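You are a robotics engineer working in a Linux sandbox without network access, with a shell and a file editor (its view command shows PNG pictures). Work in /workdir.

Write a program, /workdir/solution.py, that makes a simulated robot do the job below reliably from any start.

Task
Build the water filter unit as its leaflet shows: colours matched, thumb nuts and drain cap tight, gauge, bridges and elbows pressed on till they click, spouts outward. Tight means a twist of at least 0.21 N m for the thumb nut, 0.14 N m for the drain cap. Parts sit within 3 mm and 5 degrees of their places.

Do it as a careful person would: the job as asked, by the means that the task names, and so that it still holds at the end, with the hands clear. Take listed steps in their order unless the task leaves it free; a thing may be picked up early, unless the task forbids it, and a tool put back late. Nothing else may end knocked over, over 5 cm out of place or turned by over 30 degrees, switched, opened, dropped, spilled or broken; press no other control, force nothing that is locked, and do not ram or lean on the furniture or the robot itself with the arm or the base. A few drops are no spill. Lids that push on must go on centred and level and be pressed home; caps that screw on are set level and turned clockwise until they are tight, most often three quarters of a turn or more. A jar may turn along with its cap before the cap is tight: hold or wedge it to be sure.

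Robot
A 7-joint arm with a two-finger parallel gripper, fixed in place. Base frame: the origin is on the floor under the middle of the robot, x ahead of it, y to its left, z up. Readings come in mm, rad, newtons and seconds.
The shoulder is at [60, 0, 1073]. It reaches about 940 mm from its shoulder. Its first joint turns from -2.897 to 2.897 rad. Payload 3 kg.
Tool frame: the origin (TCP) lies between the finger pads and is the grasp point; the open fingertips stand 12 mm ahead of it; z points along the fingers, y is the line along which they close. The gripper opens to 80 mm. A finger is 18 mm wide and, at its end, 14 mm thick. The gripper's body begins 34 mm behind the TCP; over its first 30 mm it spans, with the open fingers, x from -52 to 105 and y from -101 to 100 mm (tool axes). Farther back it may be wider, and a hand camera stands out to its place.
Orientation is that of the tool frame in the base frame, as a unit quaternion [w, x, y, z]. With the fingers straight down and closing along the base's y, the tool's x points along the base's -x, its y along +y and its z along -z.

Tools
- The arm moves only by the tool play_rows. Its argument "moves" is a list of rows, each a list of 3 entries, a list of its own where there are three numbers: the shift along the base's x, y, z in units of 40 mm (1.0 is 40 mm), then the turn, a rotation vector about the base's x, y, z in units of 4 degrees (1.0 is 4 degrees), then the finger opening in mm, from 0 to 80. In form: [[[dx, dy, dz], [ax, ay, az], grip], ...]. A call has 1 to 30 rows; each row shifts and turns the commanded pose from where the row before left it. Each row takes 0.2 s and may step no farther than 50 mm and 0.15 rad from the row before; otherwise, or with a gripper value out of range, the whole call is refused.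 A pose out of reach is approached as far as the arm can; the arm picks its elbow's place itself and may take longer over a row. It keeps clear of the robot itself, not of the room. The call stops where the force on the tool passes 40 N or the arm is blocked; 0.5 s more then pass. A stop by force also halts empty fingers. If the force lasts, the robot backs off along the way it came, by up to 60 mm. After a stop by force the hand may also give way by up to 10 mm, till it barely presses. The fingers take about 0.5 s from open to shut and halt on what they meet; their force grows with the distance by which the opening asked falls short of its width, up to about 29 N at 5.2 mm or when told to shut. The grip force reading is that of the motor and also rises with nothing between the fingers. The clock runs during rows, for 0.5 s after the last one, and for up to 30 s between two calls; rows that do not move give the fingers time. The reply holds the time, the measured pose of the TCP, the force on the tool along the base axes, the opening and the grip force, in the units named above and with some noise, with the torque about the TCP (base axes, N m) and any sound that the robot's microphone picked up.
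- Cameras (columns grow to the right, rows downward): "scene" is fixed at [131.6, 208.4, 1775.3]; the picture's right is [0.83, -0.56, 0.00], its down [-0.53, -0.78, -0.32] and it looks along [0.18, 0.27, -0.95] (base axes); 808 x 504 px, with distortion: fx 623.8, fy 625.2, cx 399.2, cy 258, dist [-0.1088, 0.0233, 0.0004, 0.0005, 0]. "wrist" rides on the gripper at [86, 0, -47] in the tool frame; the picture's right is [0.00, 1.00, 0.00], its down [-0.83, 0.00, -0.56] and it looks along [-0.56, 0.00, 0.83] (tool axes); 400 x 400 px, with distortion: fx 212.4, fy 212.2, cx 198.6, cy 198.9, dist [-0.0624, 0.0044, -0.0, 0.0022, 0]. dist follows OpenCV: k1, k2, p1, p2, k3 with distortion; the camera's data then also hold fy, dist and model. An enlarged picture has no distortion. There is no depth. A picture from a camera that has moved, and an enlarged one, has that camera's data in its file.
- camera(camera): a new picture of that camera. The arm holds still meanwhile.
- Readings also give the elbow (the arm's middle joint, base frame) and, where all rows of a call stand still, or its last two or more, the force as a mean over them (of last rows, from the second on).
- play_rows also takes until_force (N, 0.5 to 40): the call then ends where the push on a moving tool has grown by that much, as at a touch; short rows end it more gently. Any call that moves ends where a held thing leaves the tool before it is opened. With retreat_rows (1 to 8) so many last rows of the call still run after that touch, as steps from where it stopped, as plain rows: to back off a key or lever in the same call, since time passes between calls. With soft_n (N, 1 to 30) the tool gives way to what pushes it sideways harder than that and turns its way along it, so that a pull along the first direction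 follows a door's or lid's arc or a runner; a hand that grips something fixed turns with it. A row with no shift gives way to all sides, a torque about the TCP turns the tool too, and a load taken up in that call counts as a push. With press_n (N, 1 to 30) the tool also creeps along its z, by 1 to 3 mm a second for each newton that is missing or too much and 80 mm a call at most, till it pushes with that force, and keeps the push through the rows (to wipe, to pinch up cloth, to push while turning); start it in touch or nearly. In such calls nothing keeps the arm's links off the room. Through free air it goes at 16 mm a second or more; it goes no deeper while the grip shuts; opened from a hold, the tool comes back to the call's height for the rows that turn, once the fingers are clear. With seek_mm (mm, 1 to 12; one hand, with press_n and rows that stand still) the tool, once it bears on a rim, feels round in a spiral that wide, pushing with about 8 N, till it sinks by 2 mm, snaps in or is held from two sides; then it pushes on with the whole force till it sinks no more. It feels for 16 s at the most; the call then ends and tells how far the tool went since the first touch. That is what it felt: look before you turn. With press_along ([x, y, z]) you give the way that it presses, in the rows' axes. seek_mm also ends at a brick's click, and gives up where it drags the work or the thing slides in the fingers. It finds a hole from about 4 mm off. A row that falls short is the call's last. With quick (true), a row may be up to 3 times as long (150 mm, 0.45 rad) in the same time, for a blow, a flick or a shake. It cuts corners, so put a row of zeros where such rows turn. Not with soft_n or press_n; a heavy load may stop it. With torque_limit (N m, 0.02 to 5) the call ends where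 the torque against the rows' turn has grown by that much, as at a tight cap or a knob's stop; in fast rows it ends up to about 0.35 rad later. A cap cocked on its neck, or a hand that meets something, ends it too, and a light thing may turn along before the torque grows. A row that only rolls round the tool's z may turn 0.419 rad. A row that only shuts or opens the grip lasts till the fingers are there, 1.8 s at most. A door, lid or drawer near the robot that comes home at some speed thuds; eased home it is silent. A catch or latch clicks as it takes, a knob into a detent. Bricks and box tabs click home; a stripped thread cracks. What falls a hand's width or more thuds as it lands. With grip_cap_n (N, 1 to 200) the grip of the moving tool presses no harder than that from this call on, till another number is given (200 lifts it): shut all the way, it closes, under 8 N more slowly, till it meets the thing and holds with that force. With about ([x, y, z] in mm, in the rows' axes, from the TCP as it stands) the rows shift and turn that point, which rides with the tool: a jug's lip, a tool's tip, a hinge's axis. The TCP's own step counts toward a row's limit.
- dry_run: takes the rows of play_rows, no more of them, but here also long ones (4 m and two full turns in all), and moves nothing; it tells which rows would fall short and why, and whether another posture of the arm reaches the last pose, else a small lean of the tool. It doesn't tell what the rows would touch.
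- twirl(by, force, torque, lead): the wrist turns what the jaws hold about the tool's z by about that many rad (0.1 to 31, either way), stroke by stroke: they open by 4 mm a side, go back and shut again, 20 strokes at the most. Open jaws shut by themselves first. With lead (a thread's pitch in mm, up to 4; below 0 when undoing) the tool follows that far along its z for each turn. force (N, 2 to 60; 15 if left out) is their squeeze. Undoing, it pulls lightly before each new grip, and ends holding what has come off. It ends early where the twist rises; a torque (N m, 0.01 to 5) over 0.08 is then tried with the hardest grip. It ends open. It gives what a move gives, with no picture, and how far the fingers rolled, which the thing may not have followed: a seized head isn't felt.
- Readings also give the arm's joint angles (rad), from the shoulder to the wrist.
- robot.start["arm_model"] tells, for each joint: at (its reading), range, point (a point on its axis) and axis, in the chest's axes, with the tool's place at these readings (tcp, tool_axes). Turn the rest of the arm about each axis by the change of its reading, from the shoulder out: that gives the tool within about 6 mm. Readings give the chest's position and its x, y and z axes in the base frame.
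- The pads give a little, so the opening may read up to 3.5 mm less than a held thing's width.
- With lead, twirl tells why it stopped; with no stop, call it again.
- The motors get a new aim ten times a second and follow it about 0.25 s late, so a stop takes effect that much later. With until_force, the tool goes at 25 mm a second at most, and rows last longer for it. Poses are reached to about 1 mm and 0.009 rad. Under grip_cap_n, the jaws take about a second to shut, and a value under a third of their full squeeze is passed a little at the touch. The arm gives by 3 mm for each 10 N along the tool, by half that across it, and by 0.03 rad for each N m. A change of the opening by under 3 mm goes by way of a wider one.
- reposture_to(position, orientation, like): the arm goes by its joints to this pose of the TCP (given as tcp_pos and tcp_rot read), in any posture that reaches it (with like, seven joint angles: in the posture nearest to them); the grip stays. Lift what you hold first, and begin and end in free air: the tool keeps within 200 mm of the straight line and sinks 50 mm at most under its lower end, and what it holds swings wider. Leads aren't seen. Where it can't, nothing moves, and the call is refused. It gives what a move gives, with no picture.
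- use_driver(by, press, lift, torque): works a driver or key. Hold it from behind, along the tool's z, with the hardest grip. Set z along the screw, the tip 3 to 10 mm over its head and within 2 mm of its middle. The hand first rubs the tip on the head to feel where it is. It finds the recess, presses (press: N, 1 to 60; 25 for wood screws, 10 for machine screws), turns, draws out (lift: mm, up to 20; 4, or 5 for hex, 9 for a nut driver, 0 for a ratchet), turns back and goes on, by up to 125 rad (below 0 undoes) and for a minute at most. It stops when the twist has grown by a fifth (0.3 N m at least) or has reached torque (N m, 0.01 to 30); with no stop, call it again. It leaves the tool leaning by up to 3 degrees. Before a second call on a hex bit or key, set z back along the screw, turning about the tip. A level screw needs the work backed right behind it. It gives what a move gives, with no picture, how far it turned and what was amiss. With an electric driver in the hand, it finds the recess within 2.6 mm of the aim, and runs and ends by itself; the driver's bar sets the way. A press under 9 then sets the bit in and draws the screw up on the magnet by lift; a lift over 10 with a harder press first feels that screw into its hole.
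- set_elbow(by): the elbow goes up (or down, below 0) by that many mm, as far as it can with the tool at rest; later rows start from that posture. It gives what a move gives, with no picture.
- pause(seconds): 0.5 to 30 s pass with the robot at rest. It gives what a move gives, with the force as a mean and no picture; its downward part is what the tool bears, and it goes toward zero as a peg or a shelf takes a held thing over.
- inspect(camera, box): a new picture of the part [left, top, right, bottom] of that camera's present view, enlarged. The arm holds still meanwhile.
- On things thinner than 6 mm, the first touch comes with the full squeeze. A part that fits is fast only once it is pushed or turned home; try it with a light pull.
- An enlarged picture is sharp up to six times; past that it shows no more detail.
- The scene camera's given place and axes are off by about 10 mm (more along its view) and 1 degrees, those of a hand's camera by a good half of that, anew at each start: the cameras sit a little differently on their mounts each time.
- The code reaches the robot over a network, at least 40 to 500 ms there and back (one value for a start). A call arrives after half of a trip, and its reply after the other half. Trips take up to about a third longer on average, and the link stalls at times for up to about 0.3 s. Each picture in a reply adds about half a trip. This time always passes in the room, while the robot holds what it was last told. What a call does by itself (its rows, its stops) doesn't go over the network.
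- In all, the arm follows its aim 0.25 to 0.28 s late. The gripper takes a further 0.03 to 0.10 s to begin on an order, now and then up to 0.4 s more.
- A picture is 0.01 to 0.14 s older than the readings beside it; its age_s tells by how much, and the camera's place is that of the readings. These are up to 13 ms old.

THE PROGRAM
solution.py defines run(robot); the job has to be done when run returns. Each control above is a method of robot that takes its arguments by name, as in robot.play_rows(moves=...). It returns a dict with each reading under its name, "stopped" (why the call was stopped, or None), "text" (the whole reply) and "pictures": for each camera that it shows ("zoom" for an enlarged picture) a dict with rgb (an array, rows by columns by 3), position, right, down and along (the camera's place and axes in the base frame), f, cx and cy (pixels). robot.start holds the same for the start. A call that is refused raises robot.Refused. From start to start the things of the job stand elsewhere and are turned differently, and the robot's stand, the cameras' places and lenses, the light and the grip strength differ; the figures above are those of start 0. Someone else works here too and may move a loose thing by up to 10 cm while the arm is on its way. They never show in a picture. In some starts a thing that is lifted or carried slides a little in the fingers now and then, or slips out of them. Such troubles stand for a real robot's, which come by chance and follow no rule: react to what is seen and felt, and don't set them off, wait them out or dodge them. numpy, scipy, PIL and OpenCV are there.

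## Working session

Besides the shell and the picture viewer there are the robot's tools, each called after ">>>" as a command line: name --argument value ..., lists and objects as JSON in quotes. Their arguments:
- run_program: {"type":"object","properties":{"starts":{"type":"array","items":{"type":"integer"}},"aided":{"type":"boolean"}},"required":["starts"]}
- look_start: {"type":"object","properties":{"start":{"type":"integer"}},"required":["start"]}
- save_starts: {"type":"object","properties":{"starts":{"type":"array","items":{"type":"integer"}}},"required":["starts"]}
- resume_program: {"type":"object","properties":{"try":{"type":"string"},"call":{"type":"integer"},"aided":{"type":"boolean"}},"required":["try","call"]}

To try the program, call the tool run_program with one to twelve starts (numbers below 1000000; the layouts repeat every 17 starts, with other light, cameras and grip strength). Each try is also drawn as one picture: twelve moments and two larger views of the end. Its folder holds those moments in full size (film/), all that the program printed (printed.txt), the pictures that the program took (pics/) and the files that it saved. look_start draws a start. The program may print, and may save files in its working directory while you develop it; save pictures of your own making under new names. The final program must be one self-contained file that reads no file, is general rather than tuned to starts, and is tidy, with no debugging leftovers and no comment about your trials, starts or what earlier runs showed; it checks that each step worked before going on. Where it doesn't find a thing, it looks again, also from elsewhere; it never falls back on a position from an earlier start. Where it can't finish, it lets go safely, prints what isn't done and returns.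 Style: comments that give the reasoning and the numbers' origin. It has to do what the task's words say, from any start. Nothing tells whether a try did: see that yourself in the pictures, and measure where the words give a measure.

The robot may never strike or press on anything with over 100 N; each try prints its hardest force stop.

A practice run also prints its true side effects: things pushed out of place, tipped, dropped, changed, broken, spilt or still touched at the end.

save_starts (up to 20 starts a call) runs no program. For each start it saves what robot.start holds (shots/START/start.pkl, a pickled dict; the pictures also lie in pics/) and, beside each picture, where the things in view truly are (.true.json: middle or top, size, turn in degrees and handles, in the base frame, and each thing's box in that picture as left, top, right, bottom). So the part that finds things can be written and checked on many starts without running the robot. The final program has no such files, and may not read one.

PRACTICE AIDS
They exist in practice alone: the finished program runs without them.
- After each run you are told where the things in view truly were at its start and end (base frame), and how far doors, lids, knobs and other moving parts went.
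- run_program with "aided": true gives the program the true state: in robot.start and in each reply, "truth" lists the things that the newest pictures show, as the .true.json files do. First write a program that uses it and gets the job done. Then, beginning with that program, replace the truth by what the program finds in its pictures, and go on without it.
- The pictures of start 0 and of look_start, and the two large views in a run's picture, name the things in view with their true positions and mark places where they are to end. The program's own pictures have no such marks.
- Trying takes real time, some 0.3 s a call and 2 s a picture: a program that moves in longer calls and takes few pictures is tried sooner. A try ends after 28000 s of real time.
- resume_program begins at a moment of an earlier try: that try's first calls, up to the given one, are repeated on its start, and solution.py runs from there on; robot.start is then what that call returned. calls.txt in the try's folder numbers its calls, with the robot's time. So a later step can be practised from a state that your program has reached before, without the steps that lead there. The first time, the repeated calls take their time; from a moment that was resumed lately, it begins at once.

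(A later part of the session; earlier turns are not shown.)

>>> run_program --starts '[35,37,40,41,42,44,45,46,47]' --aided true

```text
start 35: the program did not end by itself; ended at 1809 s after 1174 calls; force stops 0; side effects: none; picture: runs/035_start35/film.png
truly, at the start (base frame, mm): filter base middle [487.0, 340.0, 841.0], turned -46.0 degrees; sediment cartridge middle [654.0, 361.0, 814.0], turned 166.0 degrees; carbon cartridge middle [419.0, 713.0, 814.0], turned -45.0 degrees; membrane cartridge middle [583.0, 425.0, 814.0], turned -174.0 degrees; mineral cartridge middle [307.0, 593.0, 814.0], turned 147.0 degrees; seal ring middle [195.0, 346.0, 744.0], turned 145.0 degrees; seal ring middle [447.0, 541.0, 744.0], turned 146.0 degrees; seal ring middle [365.0, 525.0, 744.0], turned -149.0 degrees; seal ring middle [304.0, 466.0, 744.0], turned -107.0 degrees; filter head middle [355.0, 316.0, 757.0], turned -44.0 degrees; pressure gauge middle [627.0, 175.0, 754.0], turned -151.0 degrees; drain cap middle [467.0, 98.0, 749.0], turned 155.0 degrees; thumb nut middle [723.0, 321.0, 748.0], turned -99.0 degrees; thumb nut middle [814.0, 337.0, 748.0], turned 77.0 degrees; bridge pipe middle [176.0, 418.0, 755.0], turned 151.0 degrees; bridge pipe middle [256.0, 301.0, 755.0], turned 56.0 degrees
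truly, at the end (base frame, mm): filter base middle [486.0, 339.0, 841.0], turned -46.0 degrees; sediment cartridge middle [446.0, 416.0, 840.0], turned 115.0 degrees; carbon cartridge middle [485.0, 375.0, 840.0], turned 124.0 degrees; membrane cartridge middle [524.0, 335.0, 840.0], turned 89.0 degrees; mineral cartridge middle [562.0, 295.0, 840.0], turned -134.0 degrees; seal ring middle [524.0, 335.0, 900.0], turned 53.0 degrees; seal ring middle [484.0, 375.0, 900.0], turned 40.0 degrees; filter head middle [503.0, 356.0, 921.0], turned -46.0 degrees; pressure gauge middle [422.0, 358.0, 780.0], turned -32.0 degrees; drain cap middle [503.0, 274.0, 775.0], turned -155.0 degrees; thumb nut middle [526.0, 177.0, 747.0], turned -76.0 degrees; thumb nut middle [405.0, 458.0, 934.0], turned -97.0 degrees; bridge pipe middle [176.0, 418.0, 755.0], turned 151.0 degrees; bridge pipe middle [397.0, 648.0, 755.0], turned -16.0 degrees; bridge pipe middle [332.0, 607.0, 755.0], turned 134.0 degrees; inlet elbow middle [295.0, 536.0, 755.0], turned -79.0 degrees
[573] Setback: dropped on purpose
[619] Setback: dropped on purpose
[694] Setback: dropped on purpose
[743] Setback: dropped on purpose
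[1148] Setback: dropped on purpose

start 37: the program ran to its end; ended at 2007 s after 1308 calls; force stops 0; side effects: none; picture: runs/035_start37/film.png
truly, at the start (base frame, mm): filter base middle [534.0, 435.0, 841.0], turned -45.0 degrees; sediment cartridge middle [659.0, 522.0, 814.0], turned 2.0 degrees; carbon cartridge middle [221.0, 541.0, 814.0], turned -139.0 degrees; membrane cartridge middle [709.0, 450.0, 814.0], turned -90.0 degrees; mineral cartridge middle [454.0, 684.0, 814.0], turned -164.0 degrees; seal ring middle [371.0, 676.0, 744.0], turned 131.0 degrees; seal ring middle [379.0, 612.0, 744.0], turned -179.0 degrees; seal ring middle [340.0, 481.0, 744.0], turned -99.0 degrees; seal ring middle [325.0, 585.0, 744.0], turned -96.0 degrees; filter head middle [509.0, 301.0, 757.0], turned -43.0 degrees; pressure gauge middle [773.0, 373.0, 754.0], turned 47.0 degrees; drain cap middle [716.0, 284.0, 749.0], turned -137.0 degrees; thumb nut middle [794.0, 315.0, 748.0], turned 33.0 degrees; thumb nut middle [536.0, 151.0, 748.0], turned 77.0 degrees; bridge pipe middle [297.0, 386.0, 755.0], turned -176.0 degrees; bridge pipe middle [439.0, 259.0, 755.0], turned -113.0 degrees
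truly, at the end (base frame, mm): filter base middle [535.0, 435.0, 841.0], turned -45.0 degrees; sediment cartridge middle [494.0, 512.0, 840.0], turned 177.0 degrees; carbon cartridge middle [532.0, 472.0, 840.0], turned -69.0 degrees; membrane cartridge middle [573.0, 432.0, 840.0], turned 149.0 degrees; mineral cartridge middle [612.0, 392.0, 840.0], turned 176.0 degrees; filter head middle [553.0, 452.0, 921.0], turned -46.0 degrees; pressure gauge middle [471.0, 453.0, 780.0], turned -29.0 degrees; drain cap middle [553.0, 370.0, 775.0], turned -108.0 degrees; thumb nut middle [652.0, 350.0, 934.0], turned -103.0 degrees; thumb nut middle [453.0, 553.0, 934.0], turned -13.0 degrees; bridge pipe middle [297.0, 386.0, 755.0], turned -176.0 degrees; bridge pipe middle [439.0, 259.0, 755.0], turned -113.0 degrees; bridge pipe middle [478.0, 202.0, 755.0], turned -98.0 degrees; inlet elbow middle [386.0, 287.0, 755.0], turned -104.0 degrees; outlet elbow middle [660.0, 271.0, 755.0], turned -101.0 degrees; filter leaflet middle [777.0, 628.0, 873.0], turned -42.0 degrees
[655] Setback: dropped on purpose
[1308] Not done: bridge, bridge, bridge, red elbow, blue elbow, a thumb nut didn't get tight
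[1308] cpu 60 s, rss 476, calls 1309, pictures 138

start 40: the program ran to its end; ended at 2270 s after 1421 calls; force stops 0; side effects: none; picture: runs/035_start40/film.png
truly, at the start (base frame, mm): filter base middle [322.0, 435.0, 841.0], turned -45.0 degrees; sediment cartridge middle [452.0, 503.0, 814.0], turned -144.0 degrees; carbon cartridge middle [178.0, 624.0, 814.0], turned 90.0 degrees; membrane cartridge middle [545.0, 378.0, 814.0], turned -46.0 degrees; mineral cartridge middle [218.0, 704.0, 814.0], turned 147.0 degrees; seal ring middle [342.0, 608.0, 744.0], turned 50.0 degrees; seal ring middle [375.0, 568.0, 744.0], turned 50.0 degrees; seal ring middle [5.0, 451.0, 744.0], turned 50.0 degrees; seal ring middle [52.0, 666.0, 744.0], turned 164.0 degrees; filter head middle [240.0, 354.0, 757.0], turned -45.0 degrees; pressure gauge middle [247.0, 211.0, 754.0], turned 139.0 degrees; drain cap middle [405.0, 173.0, 749.0], turned -35.0 degrees; thumb nut middle [679.0, 447.0, 748.0], turned -158.0 degrees; thumb nut middle [515.0, 266.0, 748.0], turned -125.0 degrees; bridge pipe middle [109.0, 534.0, 755.0], turned 67.0 degrees; bridge pipe middle [150.0, 287.0, 755.0], turned 93.0 degrees
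truly, at the end (base frame, mm): filter base middle [321.0, 435.0, 841.0], turned -45.0 degrees; sediment cartridge middle [279.0, 511.0, 840.0], turned 11.0 degrees; carbon cartridge middle [318.0, 471.0, 840.0], turned 25.0 degrees; membrane cartridge middle [358.0, 432.0, 840.0], turned 8.0 degrees; mineral cartridge middle [396.0, 392.0, 840.0], turned -68.0 degrees; filter head middle [337.0, 451.0, 921.0], turned -45.0 degrees; pressure gauge middle [257.0, 453.0, 780.0], turned -167.0 degrees; drain cap middle [338.0, 370.0, 775.0], turned -174.0 degrees; thumb nut middle [238.0, 552.0, 934.0], turned -42.0 degrees; thumb nut middle [438.0, 351.0, 934.0], turned -46.0 degrees; bridge pipe middle [68.0, 509.0, 755.0], turned 67.0 degrees; bridge pipe middle [150.0, 287.0, 755.0], turned 93.0 degrees; bridge pipe middle [170.0, 342.0, 755.0], turned 153.0 degrees; inlet elbow middle [416.0, 246.0, 755.0], turned -130.0 degrees; outlet elbow middle [622.0, 386.0, 755.0], turned -45.0 degrees; filter leaflet middle [506.0, 675.0, 873.0], turned -50.0 degrees
[234] Setback: the head has been moved
[584] Setback: dropped on purpose
[629] Setback: dropped on purpose
[664] Setback: the seal ring isn't where it was
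[773] Setback: stopped on the way up
[895] Setback: dropped on purpose
[987] Setback: dropped on purpose
[1030] Setback: stopped on the way
[1123] Setback: stopped on the way
[1165] Setback: stopped on the way up
[1421] Not done: bridge, bridge, bridge, red elbow, blue elbow
[1421] cpu 131 s, rss 463, calls 1422, pictures 275

start 41: the program ran to its end; ended at 2449 s after 1477 calls; force stops 0; side effects: none; picture: runs/035_start41/film.png
truly, at the start (base frame, mm): filter base middle [374.0, 450.0, 841.0], turned -45.0 degrees; sediment cartridge middle [654.0, 338.0, 814.0], turned -34.0 degrees; carbon cartridge middle [435.0, 554.0, 814.0], turned 162.0 degrees; membrane cartridge middle [737.0, 419.0, 814.0], turned -110.0 degrees; mineral cartridge middle [309.0, 728.0, 814.0], turned 31.0 degrees; seal ring middle [270.0, 274.0, 744.0], turned 17.0 degrees; seal ring middle [131.0, 578.0, 744.0], turned 79.0 degrees; seal ring middle [364.0, 636.0, 744.0], turned 126.0 degrees; seal ring middle [196.0, 470.0, 744.0], turned -28.0 degrees; filter head middle [332.0, 297.0, 757.0], turned -46.0 degrees; pressure gauge middle [515.0, 246.0, 754.0], turned 18.0 degrees; drain cap middle [331.0, 211.0, 749.0], turned 69.0 degrees; thumb nut middle [525.0, 461.0, 748.0], turned 103.0 degrees; thumb nut middle [589.0, 415.0, 748.0], turned -25.0 degrees; bridge pipe middle [19.0, 565.0, 755.0], turned 53.0 degrees; bridge pipe middle [145.0, 433.0, 755.0], turned 161.0 degrees
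truly, at the end (base frame, mm): filter base middle [374.0, 449.0, 841.0], turned -45.0 degrees; sediment cartridge middle [331.0, 526.0, 840.0], turned -49.0 degrees; carbon cartridge middle [371.0, 485.0, 840.0], turned 137.0 degrees; membrane cartridge middle [411.0, 447.0, 840.0], turned -105.0 degrees; mineral cartridge middle [450.0, 407.0, 840.0], turned 81.0 degrees; seal ring middle [450.0, 406.0, 900.0], turned 93.0 degrees; seal ring middle [331.0, 526.0, 900.0], turned 64.0 degrees; seal ring middle [370.0, 485.0, 900.0], turned 84.0 degrees; seal ring middle [411.0, 446.0, 900.0], turned -58.0 degrees; filter head middle [304.0, 298.0, 756.0], turned -59.0 degrees; pressure gauge middle [309.0, 467.0, 780.0], turned 53.0 degrees; drain cap middle [391.0, 385.0, 775.0], turned 61.0 degrees; thumb nut middle [161.0, 639.0, 748.0], turned 127.0 degrees; thumb nut middle [215.0, 459.0, 748.0], turned -25.0 degrees; bridge pipe middle [19.0, 565.0, 755.0], turned 53.0 degrees; bridge pipe middle [144.0, 433.0, 755.0], turned 158.0 degrees
[194] Setback: something was in the way
[260] Setback: the thumb nut has been moved
[389] Setback: something was in the way
[1100] Setback: dropped on purpose
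[1146] Setback: dropped on purpose
[1222] Setback: stopped on the way
[1373] Setback: dropped on purpose
[1477] Not done: head, thumb nut, thumb nut, bridge, bridge, bridge, red elbow, blue elbow
[1477] cpu 185 s, rss 478, calls 1478, pictures 306

start 42: the program ran to its end; ended at 2238 s after 1250 calls; force stops 0; side effects: none; picture: runs/035_start42/film.png
truly, at the start (base frame, mm): filter base middle [274.0, 582.0, 841.0], turned 0.0 degrees; sediment cartridge middle [458.0, 747.0, 814.0], turned 13.0 degrees; carbon cartridge middle [37.0, 441.0, 814.0], turned -121.0 degrees; membrane cartridge middle [513.0, 643.0, 814.0], turned 88.0 degrees; mineral cartridge middle [20.0, 641.0, 814.0], turned 140.0 degrees; seal ring middle [129.0, 408.0, 744.0], turned 24.0 degrees; seal ring middle [251.0, 715.0, 744.0], turned -162.0 degrees; seal ring middle [-59.0, 502.0, 744.0], turned 152.0 degrees; seal ring middle [68.0, 372.0, 744.0], turned 172.0 degrees; filter head middle [326.0, 467.0, 757.0], turned 3.0 degrees; pressure gauge middle [468.0, 380.0, 754.0], turned 84.0 degrees; drain cap middle [529.0, 746.0, 749.0], turned 2.0 degrees; thumb nut middle [420.0, 680.0, 748.0], turned -15.0 degrees; thumb nut middle [542.0, 572.0, 748.0], turned -2.0 degrees; bridge pipe middle [78.0, 534.0, 755.0], turned 99.0 degrees; bridge pipe middle [126.0, 473.0, 755.0], turned -76.0 degrees
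truly, at the end (base frame, mm): filter base middle [274.0, 582.0, 841.0], turned 0.0 degrees; sediment cartridge middle [190.0, 606.0, 840.0], turned 165.0 degrees; carbon cartridge middle [245.0, 607.0, 840.0], turned 120.0 degrees; membrane cartridge middle [302.0, 607.0, 840.0], turned -42.0 degrees; mineral cartridge middle [358.0, 607.0, 840.0], turned -180.0 degrees; filter head middle [273.0, 607.0, 921.0], turned 0.0 degrees; pressure gauge middle [216.0, 549.0, 780.0], turned 95.0 degrees; drain cap middle [332.0, 550.0, 775.0], turned -171.0 degrees; thumb nut middle [132.0, 605.0, 934.0], turned 94.0 degrees; thumb nut middle [542.0, 572.0, 748.0], turned -2.0 degrees; bridge pipe middle [78.0, 534.0, 755.0], turned 99.0 degrees; bridge pipe middle [126.0, 473.0, 755.0], turned -76.0 degrees; bridge pipe middle [552.0, 409.0, 755.0], turned 84.0 degrees; inlet elbow middle [245.0, 397.0, 755.0], turned -63.0 degrees; outlet elbow middle [394.0, 378.0, 755.0], turned -72.0 degrees; filter leaflet middle [323.0, 895.0, 873.0], turned -3.0 degrees
[123] Setback: stopped on the way
[247] Setback: stopped on the way up
[427] Setback: the red elbow isn't where it was
[1126] Setback: dropped on purpose
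[1250] Not done: thumb nut, bridge, bridge, bridge, red elbow, blue elbow
[1250] cpu 163 s, rss 483, calls 1251, pictures 234

start 44: the program ran to its end; ended at 2394 s after 1355 calls; force stops 0; side effects: none; picture: runs/035_start44/film.png
truly, at the start (base frame, mm): filter base middle [589.0, 228.0, 841.0], turned -46.0 degrees; sediment cartridge middle [712.0, 284.0, 814.0], turned -43.0 degrees; carbon cartridge middle [296.0, 285.0, 814.0], turned -177.0 degrees; membrane cartridge middle [922.0, 248.0, 814.0], turned -89.0 degrees; mineral cartridge middle [483.0, 403.0, 814.0], turned 137.0 degrees; seal ring middle [481.0, 49.0, 744.0], turned 25.0 degrees; seal ring middle [413.0, 372.0, 744.0], turned -104.0 degrees; seal ring middle [312.0, 389.0, 744.0], turned 149.0 degrees; seal ring middle [232.0, 315.0, 744.0], turned 132.0 degrees; filter head middle [483.0, 182.0, 757.0], turned -45.0 degrees; pressure gauge middle [693.0, 7.0, 754.0], turned -37.0 degrees; drain cap middle [854.0, 215.0, 749.0], turned 143.0 degrees; thumb nut middle [624.0, 30.0, 748.0], turned 76.0 degrees; thumb nut middle [745.0, 80.0, 748.0], turned -17.0 degrees; bridge pipe middle [412.0, 489.0, 755.0], turned 31.0 degrees; bridge pipe middle [404.0, 114.0, 755.0], turned -144.0 degrees
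truly, at the end (base frame, mm): filter base middle [589.0, 228.0, 841.0], turned -46.0 degrees; sediment cartridge middle [549.0, 305.0, 840.0], turned -138.0 degrees; carbon cartridge middle [587.0, 265.0, 840.0], turned 163.0 degrees; membrane cartridge middle [626.0, 224.0, 840.0], turned -135.0 degrees; mineral cartridge middle [665.0, 184.0, 840.0], turned 166.0 degrees; filter head middle [607.0, 245.0, 921.0], turned -46.0 degrees; pressure gauge middle [525.0, 247.0, 780.0], turned -38.0 degrees; drain cap middle [606.0, 163.0, 775.0], turned 118.0 degrees; thumb nut middle [624.0, 30.0, 748.0], turned 76.0 degrees; thumb nut middle [360.0, 424.0, 748.0], turned -168.0 degrees; bridge pipe middle [413.0, 476.0, 755.0], turned -46.0 degrees; bridge pipe middle [240.0, 307.0, 755.0], turned -46.0 degrees; bridge pipe middle [314.0, 343.0, 755.0], turned 10.0 degrees; inlet elbow middle [482.0, 490.0, 755.0], turned -47.0 degrees; outlet elbow middle [591.0, -33.0, 755.0], turned 22.0 degrees; filter leaflet middle [736.0, 497.0, 873.0], turned -48.0 degrees
[147] Setback: the thumb nut isn't where it was
[897] Setback: dropped on purpose
[971] Setback: dropped on purpose
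[1174] Setback: dropped on purpose
[1355] Not done: thumb nut, thumb nut, bridge, bridge, bridge, red elbow, blue elbow
[1355] cpu 185 s, rss 479, calls 1356, pictures 257

start 45: the program ran to its end; ended at 1903 s after 1414 calls; force stops 0; side effects: fu head was dropped, not set down; fu sediment was dropped, not set down; fu gauge was dropped, not set down; picture: runs/035_start45/film.png
truly, at the start (base frame, mm): filter base middle [318.0, 495.0, 841.0], turned -44.0 degrees; sediment cartridge middle [487.0, 483.0, 814.0], turned 150.0 degrees; carbon cartridge middle [239.0, 777.0, 814.0], turned -39.0 degrees; membrane cartridge middle [590.0, 419.0, 814.0], turned -53.0 degrees; mineral cartridge middle [70.0, 706.0, 814.0], turned -113.0 degrees; seal ring middle [62.0, 499.0, 744.0], turned 149.0 degrees; seal ring middle [159.0, 673.0, 744.0], turned -71.0 degrees; seal ring middle [138.0, 613.0, 744.0], turned 173.0 degrees; seal ring middle [270.0, 727.0, 744.0], turned -137.0 degrees; filter head middle [237.0, 414.0, 757.0], turned -43.0 degrees; pressure gauge middle [357.0, 240.0, 754.0], turned -22.0 degrees; drain cap middle [361.0, 679.0, 749.0], turned 74.0 degrees; thumb nut middle [529.0, 376.0, 748.0], turned -67.0 degrees; thumb nut middle [285.0, 274.0, 748.0], turned -88.0 degrees; bridge pipe middle [80.0, 573.0, 755.0], turned 13.0 degrees; bridge pipe middle [439.0, 549.0, 755.0], turned -76.0 degrees
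truly, at the end (base frame, mm): filter base middle [317.0, 495.0, 841.0], turned -44.0 degrees; sediment cartridge middle [273.0, 571.0, 840.0], turned 54.0 degrees; carbon cartridge middle [314.0, 532.0, 840.0], turned -128.0 degrees; membrane cartridge middle [354.0, 494.0, 840.0], turned -37.0 degrees; mineral cartridge middle [394.0, 455.0, 840.0], turned 0.0 degrees; seal ring middle [393.0, 454.0, 900.0], turned 140.0 degrees; seal ring middle [273.0, 571.0, 900.0], turned 5.0 degrees; seal ring middle [314.0, 531.0, 900.0], turned 108.0 degrees; seal ring middle [354.0, 494.0, 900.0], turned 176.0 degrees; filter head middle [304.0, 480.0, 807.0], turned -45.0 degrees; pressure gauge middle [253.0, 512.0, 780.0], turned -176.0 degrees; drain cap middle [336.0, 431.0, 775.0], turned 160.0 degrees; thumb nut middle [529.0, 376.0, 748.0], turned -67.0 degrees; thumb nut middle [285.0, 274.0, 748.0], turned -88.0 degrees; bridge pipe middle [80.0, 573.0, 755.0], turned 13.0 degrees; bridge pipe middle [214.0, 323.0, 755.0], turned -44.0 degrees
[163] Setback: dropped on purpose
[237] Setback: dropped on purpose
[282] Setback: dropped on purpose
[443] Setback: the gauge isn't where it was
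[491] Setback: dropped on purpose
[846] Setback: dropped on purpose
[896] Setback: dropped on purpose
[1089] Setback: dropped on purpose
[1108] Setback: the base isn't where it was
[1127] Setback: the base isn't where it was
[1146] Setback: the base isn't where it was
[1165] Setback: the base isn't where it was
[1184] Setback: the base isn't where it was
[1203] Setback: the base isn't where it was
[1222] Setback: the base isn't where it was
[1241] Setback: the base isn't where it was
[1260] Setback: the base isn't where it was
[1279] Setback: the base isn't where it was
[1298] Setback: the base isn't where it was
[1317] Setback: the base isn't where it was
[1336] Setback: the base isn't where it was
[1355] Setback: the base isn't where it was
[1374] Setback: the base isn't where it was
[1393] Setback: the base isn't where it was
[1412] Setback: the base isn't where it was
[1414] Not done: head, thumb nut, thumb nut, bridge, bridge, bridge, red elbow, blue elbow
[1414] cpu 148 s, rss 477, calls 1415, pictures 424

start 46: the program ran to its end; ended at 2159 s after 1282 calls; force stops 0; side effects: none; picture: runs/035_start46/film.png
truly, at the start (base frame, mm): filter base middle [633.0, 315.0, 841.0], turned -46.0 degrees; sediment cartridge middle [841.0, 266.0, 814.0], turned 73.0 degrees; carbon cartridge middle [320.0, 410.0, 814.0], turned -178.0 degrees; membrane cartridge middle [813.0, 147.0, 814.0], turned -26.0 degrees; mineral cartridge middle [574.0, 535.0, 814.0], turned -26.0 degrees; seal ring middle [456.0, 245.0, 744.0], turned -65.0 degrees; seal ring middle [632.0, 465.0, 744.0], turned -138.0 degrees; seal ring middle [469.0, 452.0, 744.0], turned -123.0 degrees; seal ring middle [362.0, 319.0, 744.0], turned -44.0 degrees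; filter head middle [543.0, 251.0, 757.0], turned -42.0 degrees; pressure gauge middle [741.0, 46.0, 754.0], turned -158.0 degrees; drain cap middle [797.0, 337.0, 749.0], turned 115.0 degrees; thumb nut middle [683.0, 445.0, 748.0], turned -98.0 degrees; thumb nut middle [702.0, 5.0, 748.0], turned -141.0 degrees; bridge pipe middle [501.0, 601.0, 755.0], turned -134.0 degrees; bridge pipe middle [558.0, 131.0, 755.0], turned 46.0 degrees
truly, at the end (base frame, mm): filter base middle [636.0, 315.0, 841.0], turned -47.0 degrees; sediment cartridge middle [596.0, 393.0, 840.0], turned 170.0 degrees; carbon cartridge middle [634.0, 352.0, 840.0], turned 155.0 degrees; membrane cartridge middle [673.0, 312.0, 840.0], turned -118.0 degrees; mineral cartridge middle [711.0, 271.0, 840.0], turned 52.0 degrees; filter head middle [654.0, 332.0, 921.0], turned -47.0 degrees; pressure gauge middle [572.0, 335.0, 780.0], turned -14.0 degrees; drain cap middle [651.0, 251.0, 775.0], turned 105.0 degrees; thumb nut middle [751.0, 229.0, 934.0], turned 14.0 degrees; thumb nut middle [556.0, 435.0, 934.0], turned 116.0 degrees; bridge pipe middle [615.0, 372.0, 942.0], turned -46.0 degrees; bridge pipe middle [558.0, 131.0, 755.0], turned 46.0 degrees; bridge pipe middle [663.0, 92.0, 755.0], turned 50.0 degrees; inlet elbow middle [600.0, 21.0, 755.0], turned 164.0 degrees; outlet elbow middle [497.0, 153.0, 755.0], turned -47.0 degrees; filter leaflet middle [856.0, 529.0, 873.0], turned -49.0 degrees
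[291] Setback: the seal ring isn't where it was
[703] Setback: dropped on purpose
[752] Setback: dropped on purpose
[1169] Setback: dropped on purpose
[1216] Setback: dropped on purpose
[1282] Not done: bridge, bridge, red elbow, blue elbow
[1282] cpu 93 s, rss 459, calls 1283, pictures 222

start 47: the program ran to its end; ended at 2151 s after 1265 calls; force stops 0; side effects: none; picture: runs/035_start47/film.png
truly, at the start (base frame, mm): filter base middle [392.0, 506.0, 841.0], turned -45.0 degrees; sediment cartridge middle [558.0, 493.0, 814.0], turned -81.0 degrees; carbon cartridge middle [75.0, 666.0, 814.0], turned -88.0 degrees; membrane cartridge middle [444.0, 154.0, 814.0], turned 61.0 degrees; mineral cartridge middle [243.0, 715.0, 814.0], turned -128.0 degrees; seal ring middle [169.0, 617.0, 744.0], turned 41.0 degrees; seal ring middle [49.0, 549.0, 744.0], turned -6.0 degrees; seal ring middle [444.0, 603.0, 744.0], turned -26.0 degrees; seal ring middle [105.0, 576.0, 744.0], turned -19.0 degrees; filter head middle [314.0, 426.0, 757.0], turned -44.0 degrees; pressure gauge middle [509.0, 322.0, 754.0], turned -38.0 degrees; drain cap middle [620.0, 409.0, 749.0], turned 172.0 degrees; thumb nut middle [447.0, 286.0, 748.0], turned -141.0 degrees; thumb nut middle [578.0, 352.0, 748.0], turned 157.0 degrees; bridge pipe middle [303.0, 342.0, 755.0], turned 156.0 degrees; bridge pipe middle [684.0, 412.0, 755.0], turned 124.0 degrees
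truly, at the end (base frame, mm): filter base middle [391.0, 506.0, 841.0], turned -45.0 degrees; sediment cartridge middle [349.0, 582.0, 840.0], turned -91.0 degrees; carbon cartridge middle [388.0, 542.0, 840.0], turned -143.0 degrees; membrane cartridge middle [428.0, 503.0, 840.0], turned 161.0 degrees; mineral cartridge middle [467.0, 463.0, 840.0], turned 169.0 degrees; filter head middle [408.0, 523.0, 921.0], turned -45.0 degrees; pressure gauge middle [327.0, 523.0, 780.0], turned -128.0 degrees; drain cap middle [409.0, 441.0, 775.0], turned -84.0 degrees; thumb nut middle [509.0, 422.0, 934.0], turned 64.0 degrees; thumb nut middle [308.0, 623.0, 934.0], turned 52.0 degrees; bridge pipe middle [196.0, 455.0, 755.0], turned -79.0 degrees; bridge pipe middle [303.0, 342.0, 755.0], turned 156.0 degrees; bridge pipe middle [684.0, 412.0, 755.0], turned 124.0 degrees; inlet elbow middle [397.0, 244.0, 755.0], turned 16.0 degrees; outlet elbow middle [504.0, 247.0, 755.0], turned 84.0 degrees; filter leaflet middle [599.0, 701.0, 873.0], turned -51.0 degrees
[430] Setback: dropped on purpose
[573] Setback: dropped on purpose
[724] Setback: dropped on purpose
[770] Setback: dropped on purpose
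[954] Setback: dropped on purpose
[1049] Setback: dropped on purpose
[1265] Not done: bridge, bridge, bridge, red elbow, blue elbow
[1265] cpu 104 s, rss 468, calls 1266, pictures 230
```

```bash
cd /workdir && ls runs | tail -20 && wc -l src/*.py && cat dev/ev.sh dev/build.sh dev/x_drop2.py
```

```text
034_start35
034_start36
034_start38
034_start39
034_start40
034_start41
034_start42
034_start43
034_start44
034_start46
034_start50
035_start35
035_start37
035_start40
035_start41
035_start42
035_start44
035_start45
035_start46
035_start47
    90 src/00_head.py
   300 src/10_vision.py
   232 src/20_arm.py
   162 src/30_parts.py
    26 src/32_steps.py
    65 src/40_room.py
   133 src/50_sight.py
   181 src/51_find.py
    90 src/52_relief.py
   184 src/60_plan.py
   549 src/62_grips.py
   241 src/70_scout.py
   354 src/72_hands.py
   101 src/80_job.py
  2708 total
#!/bin/bash
# shows only the notable lines of a run's dev.txt
grep -E '\*\*|!!|exam|survey|RAKE|NUDGE|FALLEN|TRUE|APPLIED|SEEK' runs/$1/dev.txt | grep -vE '^\*\*\[[0-9]+\] *$' | cut -c1-${2:-300}
#!/bin/bash
# build.sh [dev files...]: concatenates src/*.py (and the given dev files) into solution.py
cd /workdir; python3 - "$@" <<'PY'
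import glob,sys
open('solution.py','w').write('\n\n\n'.join(open(f).read().strip('\n') for f in sorted(glob.glob('src/*.py'))+sys.argv[1:])+'\n')
PY
python3 -m py_compile solution.py && wc -l solution.py
# dev only: lets parts fall on purpose during the job, to practise the recovery; tries a drag
_adv, _travel, _t0 = Job.advance, Pilot.travel, _time.time()
DROPS = {'n': 0, 'armed': False, 'dragged': False, 'dead': 0, 'kinds': []}
def _adv2(job):
    b = job.bench
    seed = int(abs(DEV['start']['joint angles'][0] + DEV['start']['force'][0]) * 1e4)
    rng = DROPS.setdefault('rng', np.random.default_rng(seed)); DROPS.setdefault('from', rng.choice([0, 2, 6, 6, 10, 10]))
    if _time.time() - _t0 > 41 * 60: print('\n** TIME', end=''); job.patience = 0; return
    if not DROPS['dragged'] and DROPS['from'] <= 6:
        DROPS['dragged'] = True
        for t in rng.permutation([t for t in b.loose if t.kind in (RING, NUT, BRIDGE)]):
            k = job.planner.strokes(t, b.columns([t]), 1.1, 'drag', 45)
            if k and k[0].cost < 1:
                DEV['marks'].append(_state(job)); print('\n** DRAG TEST', end='')
                job.carry_out(Move(t, None, k[0].start, None, k[0].cost, None, k[0])); return job.scout.look_again()
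    trouble = any(not t.stands for t in b.loose) or any(job.scout.missing(k) for k in KINDS)
    DROPS['armed'] = not trouble and len(b.fitted) >= DROPS['from']
    try: _adv(job)
    except Setback as e:
        DROPS['dead'] += 'no way to go on' in str(e)
        if DROPS['dead'] > 1: job.patience = 0
        raise
    finally: DROPS['armed'] = False
def _travel2(p, tool, q, over=0, load=NO_LOAD):
    held = DEV['job'].hand.held
    if held and DROPS['armed']:
        DROPS['armed'] = False; rng, arm = DROPS['rng'], p.arm; name = held.kind.name.split()[-1]
        if DROPS['kinds'].count(name) < 1 + (name in ('cartridge', 'ring', 'elbow', 'bridge')) and rng.random() < .75:
            DROPS['kinds'].append(name); postures = p.route(tool, q, over, load); way = p.chain.poses(postures)
            rise = way[0].p[2] - arm.pose.p[2]; want = rng.uniform(60, 260)
            arm.rise(max(min(rise, want), 1))
            if want > rise and len(postures) > 1:
                far = np.linalg.norm(way[1].p - way[0].p); mid = postures[0] + min((want - rise + 20) / (far + 1), 1) * (postures[1] - postures[0])
                arm.go(p.chain.poses(mid[None])[0], mid)
            print('\n** #%d DROPPING' % _n(), held.kind.name, _v(p.bench.base.pose.inv()(DEV['job'].hand.carried.middle), 0), end='')
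            arm.fingers(arm.width + 12); arm.stand(2); arm.rise(30); arm.fingers(0)
            raise Setback('dropped on purpose')
    return _travel(p, tool, q, over, load)
Job.advance, Pilot.travel = _adv2, _travel2
```

```bash
cd /workdir && cat src/80_job.py
```

```text
# ---------------------------------------------------------------- the job

# How much may go by without a part being fitted: a move counts 1, a setback 4, a dead end 14.
PATIENCE = 70


class Job:
    def __init__(self, robot):
        self.arm = Arm(robot)
        self.bench = Bench(self.arm.chain.shoulder)
        self.pilot = Pilot(self.arm, self.bench)
        self.scout, self.planner = Scout(Eyes(robot, self.arm), self.pilot), Planner(self.pilot)
        self.hand = Hand(self.scout)
        self.fitter = Fitter(self.hand)
        self.steps, self.patience = None, PATIENCE

    def prepare(self):
        self.scout.locate_base()
        self.scout.calibrate()
        self.steps = leaflet(self.scout.socket_colours(self.scout.survey()))
        self.scout.look_again()

    def advance(self):
        self.patience -= 1
        move = self.planner.next_move(self.steps)
        if not move:
            self.patience -= 9
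            self.scout.look_again(all_over=True)
            raise Setback("no way to go on")
        self.carry_out(move)
        if self.scout.unsure:
            self.scout.look_again()

    def carry_out(self, move):
        hand, reach = self.hand, move.pick
        try:
            if not move.grip:
                return hand.nudge(move.stroke)
            if not hand.held:
                hand.take(move)
            if move.stroke:
                reach = move.stroke.start
                hand.rake(move.stroke)
            reach = move.place
            if not move.step:
                return hand.set_down(move)
            self.fitter.fit(move)
        except Setback:
            self.pilot.spurned.append(reach.tool)
            self.scout.unsure.append(move.thing)
            raise
        self.patience = PATIENCE
        self.steps[0].remove(move.step)
        group_done = not self.steps[0]
        self.steps = [group for group in self.steps if group]
        # Tightening may turn the base.
        if group_done or move.step.kind.twist:
            self.scout.check_base()

    def recover(self):
        """Empties the hand and looks at what has become of things."""
        hand = self.hand
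        self.planner.checked.clear()
        hand.back_off()
        if hand.held:
            move = self.planner.putting_down(hand.origin, Grip(hand.held.pose.inv(), hand.width, 0))
            self.carry_out(move)
            # How it was seen may have been at fault, so it is looked at afresh.
            if move.thing.stands:
                self.scout.lose(self.bench.loose[-1])
        if self.steps is not None:
            self.scout.check_base()
            self.scout.look_again()

    def work(self):
        shaken = False
        while self.steps != [] and self.patience > 0:
            try:
                if shaken:
                    self.recover()
                shaken = False
                self.advance() if self.steps else self.prepare()
            except Setback as setback:
                print("Setback:", setback)
                self.patience, shaken = self.patience - 4, True

    def leave(self):
        """Lets go of what is still held, lifts the hand clear and tells what isn't done."""
        self.hand.back_off()
        if self.hand.held:
            self.hand.touch_down()
        self.arm.rise(max(self.bench.level + 300 - self.arm.pose.p[2], 0))
        left = ["all of it"] if self.steps is None else [step.kind.name for group in self.steps for step in group]
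        left += self.fitter.flaws
        print("Not done: " + ", ".join(left) if left else "Done: the filter unit is built.")


def run(robot):
    job = Job(robot)
    job.work()
    job.leave()
```

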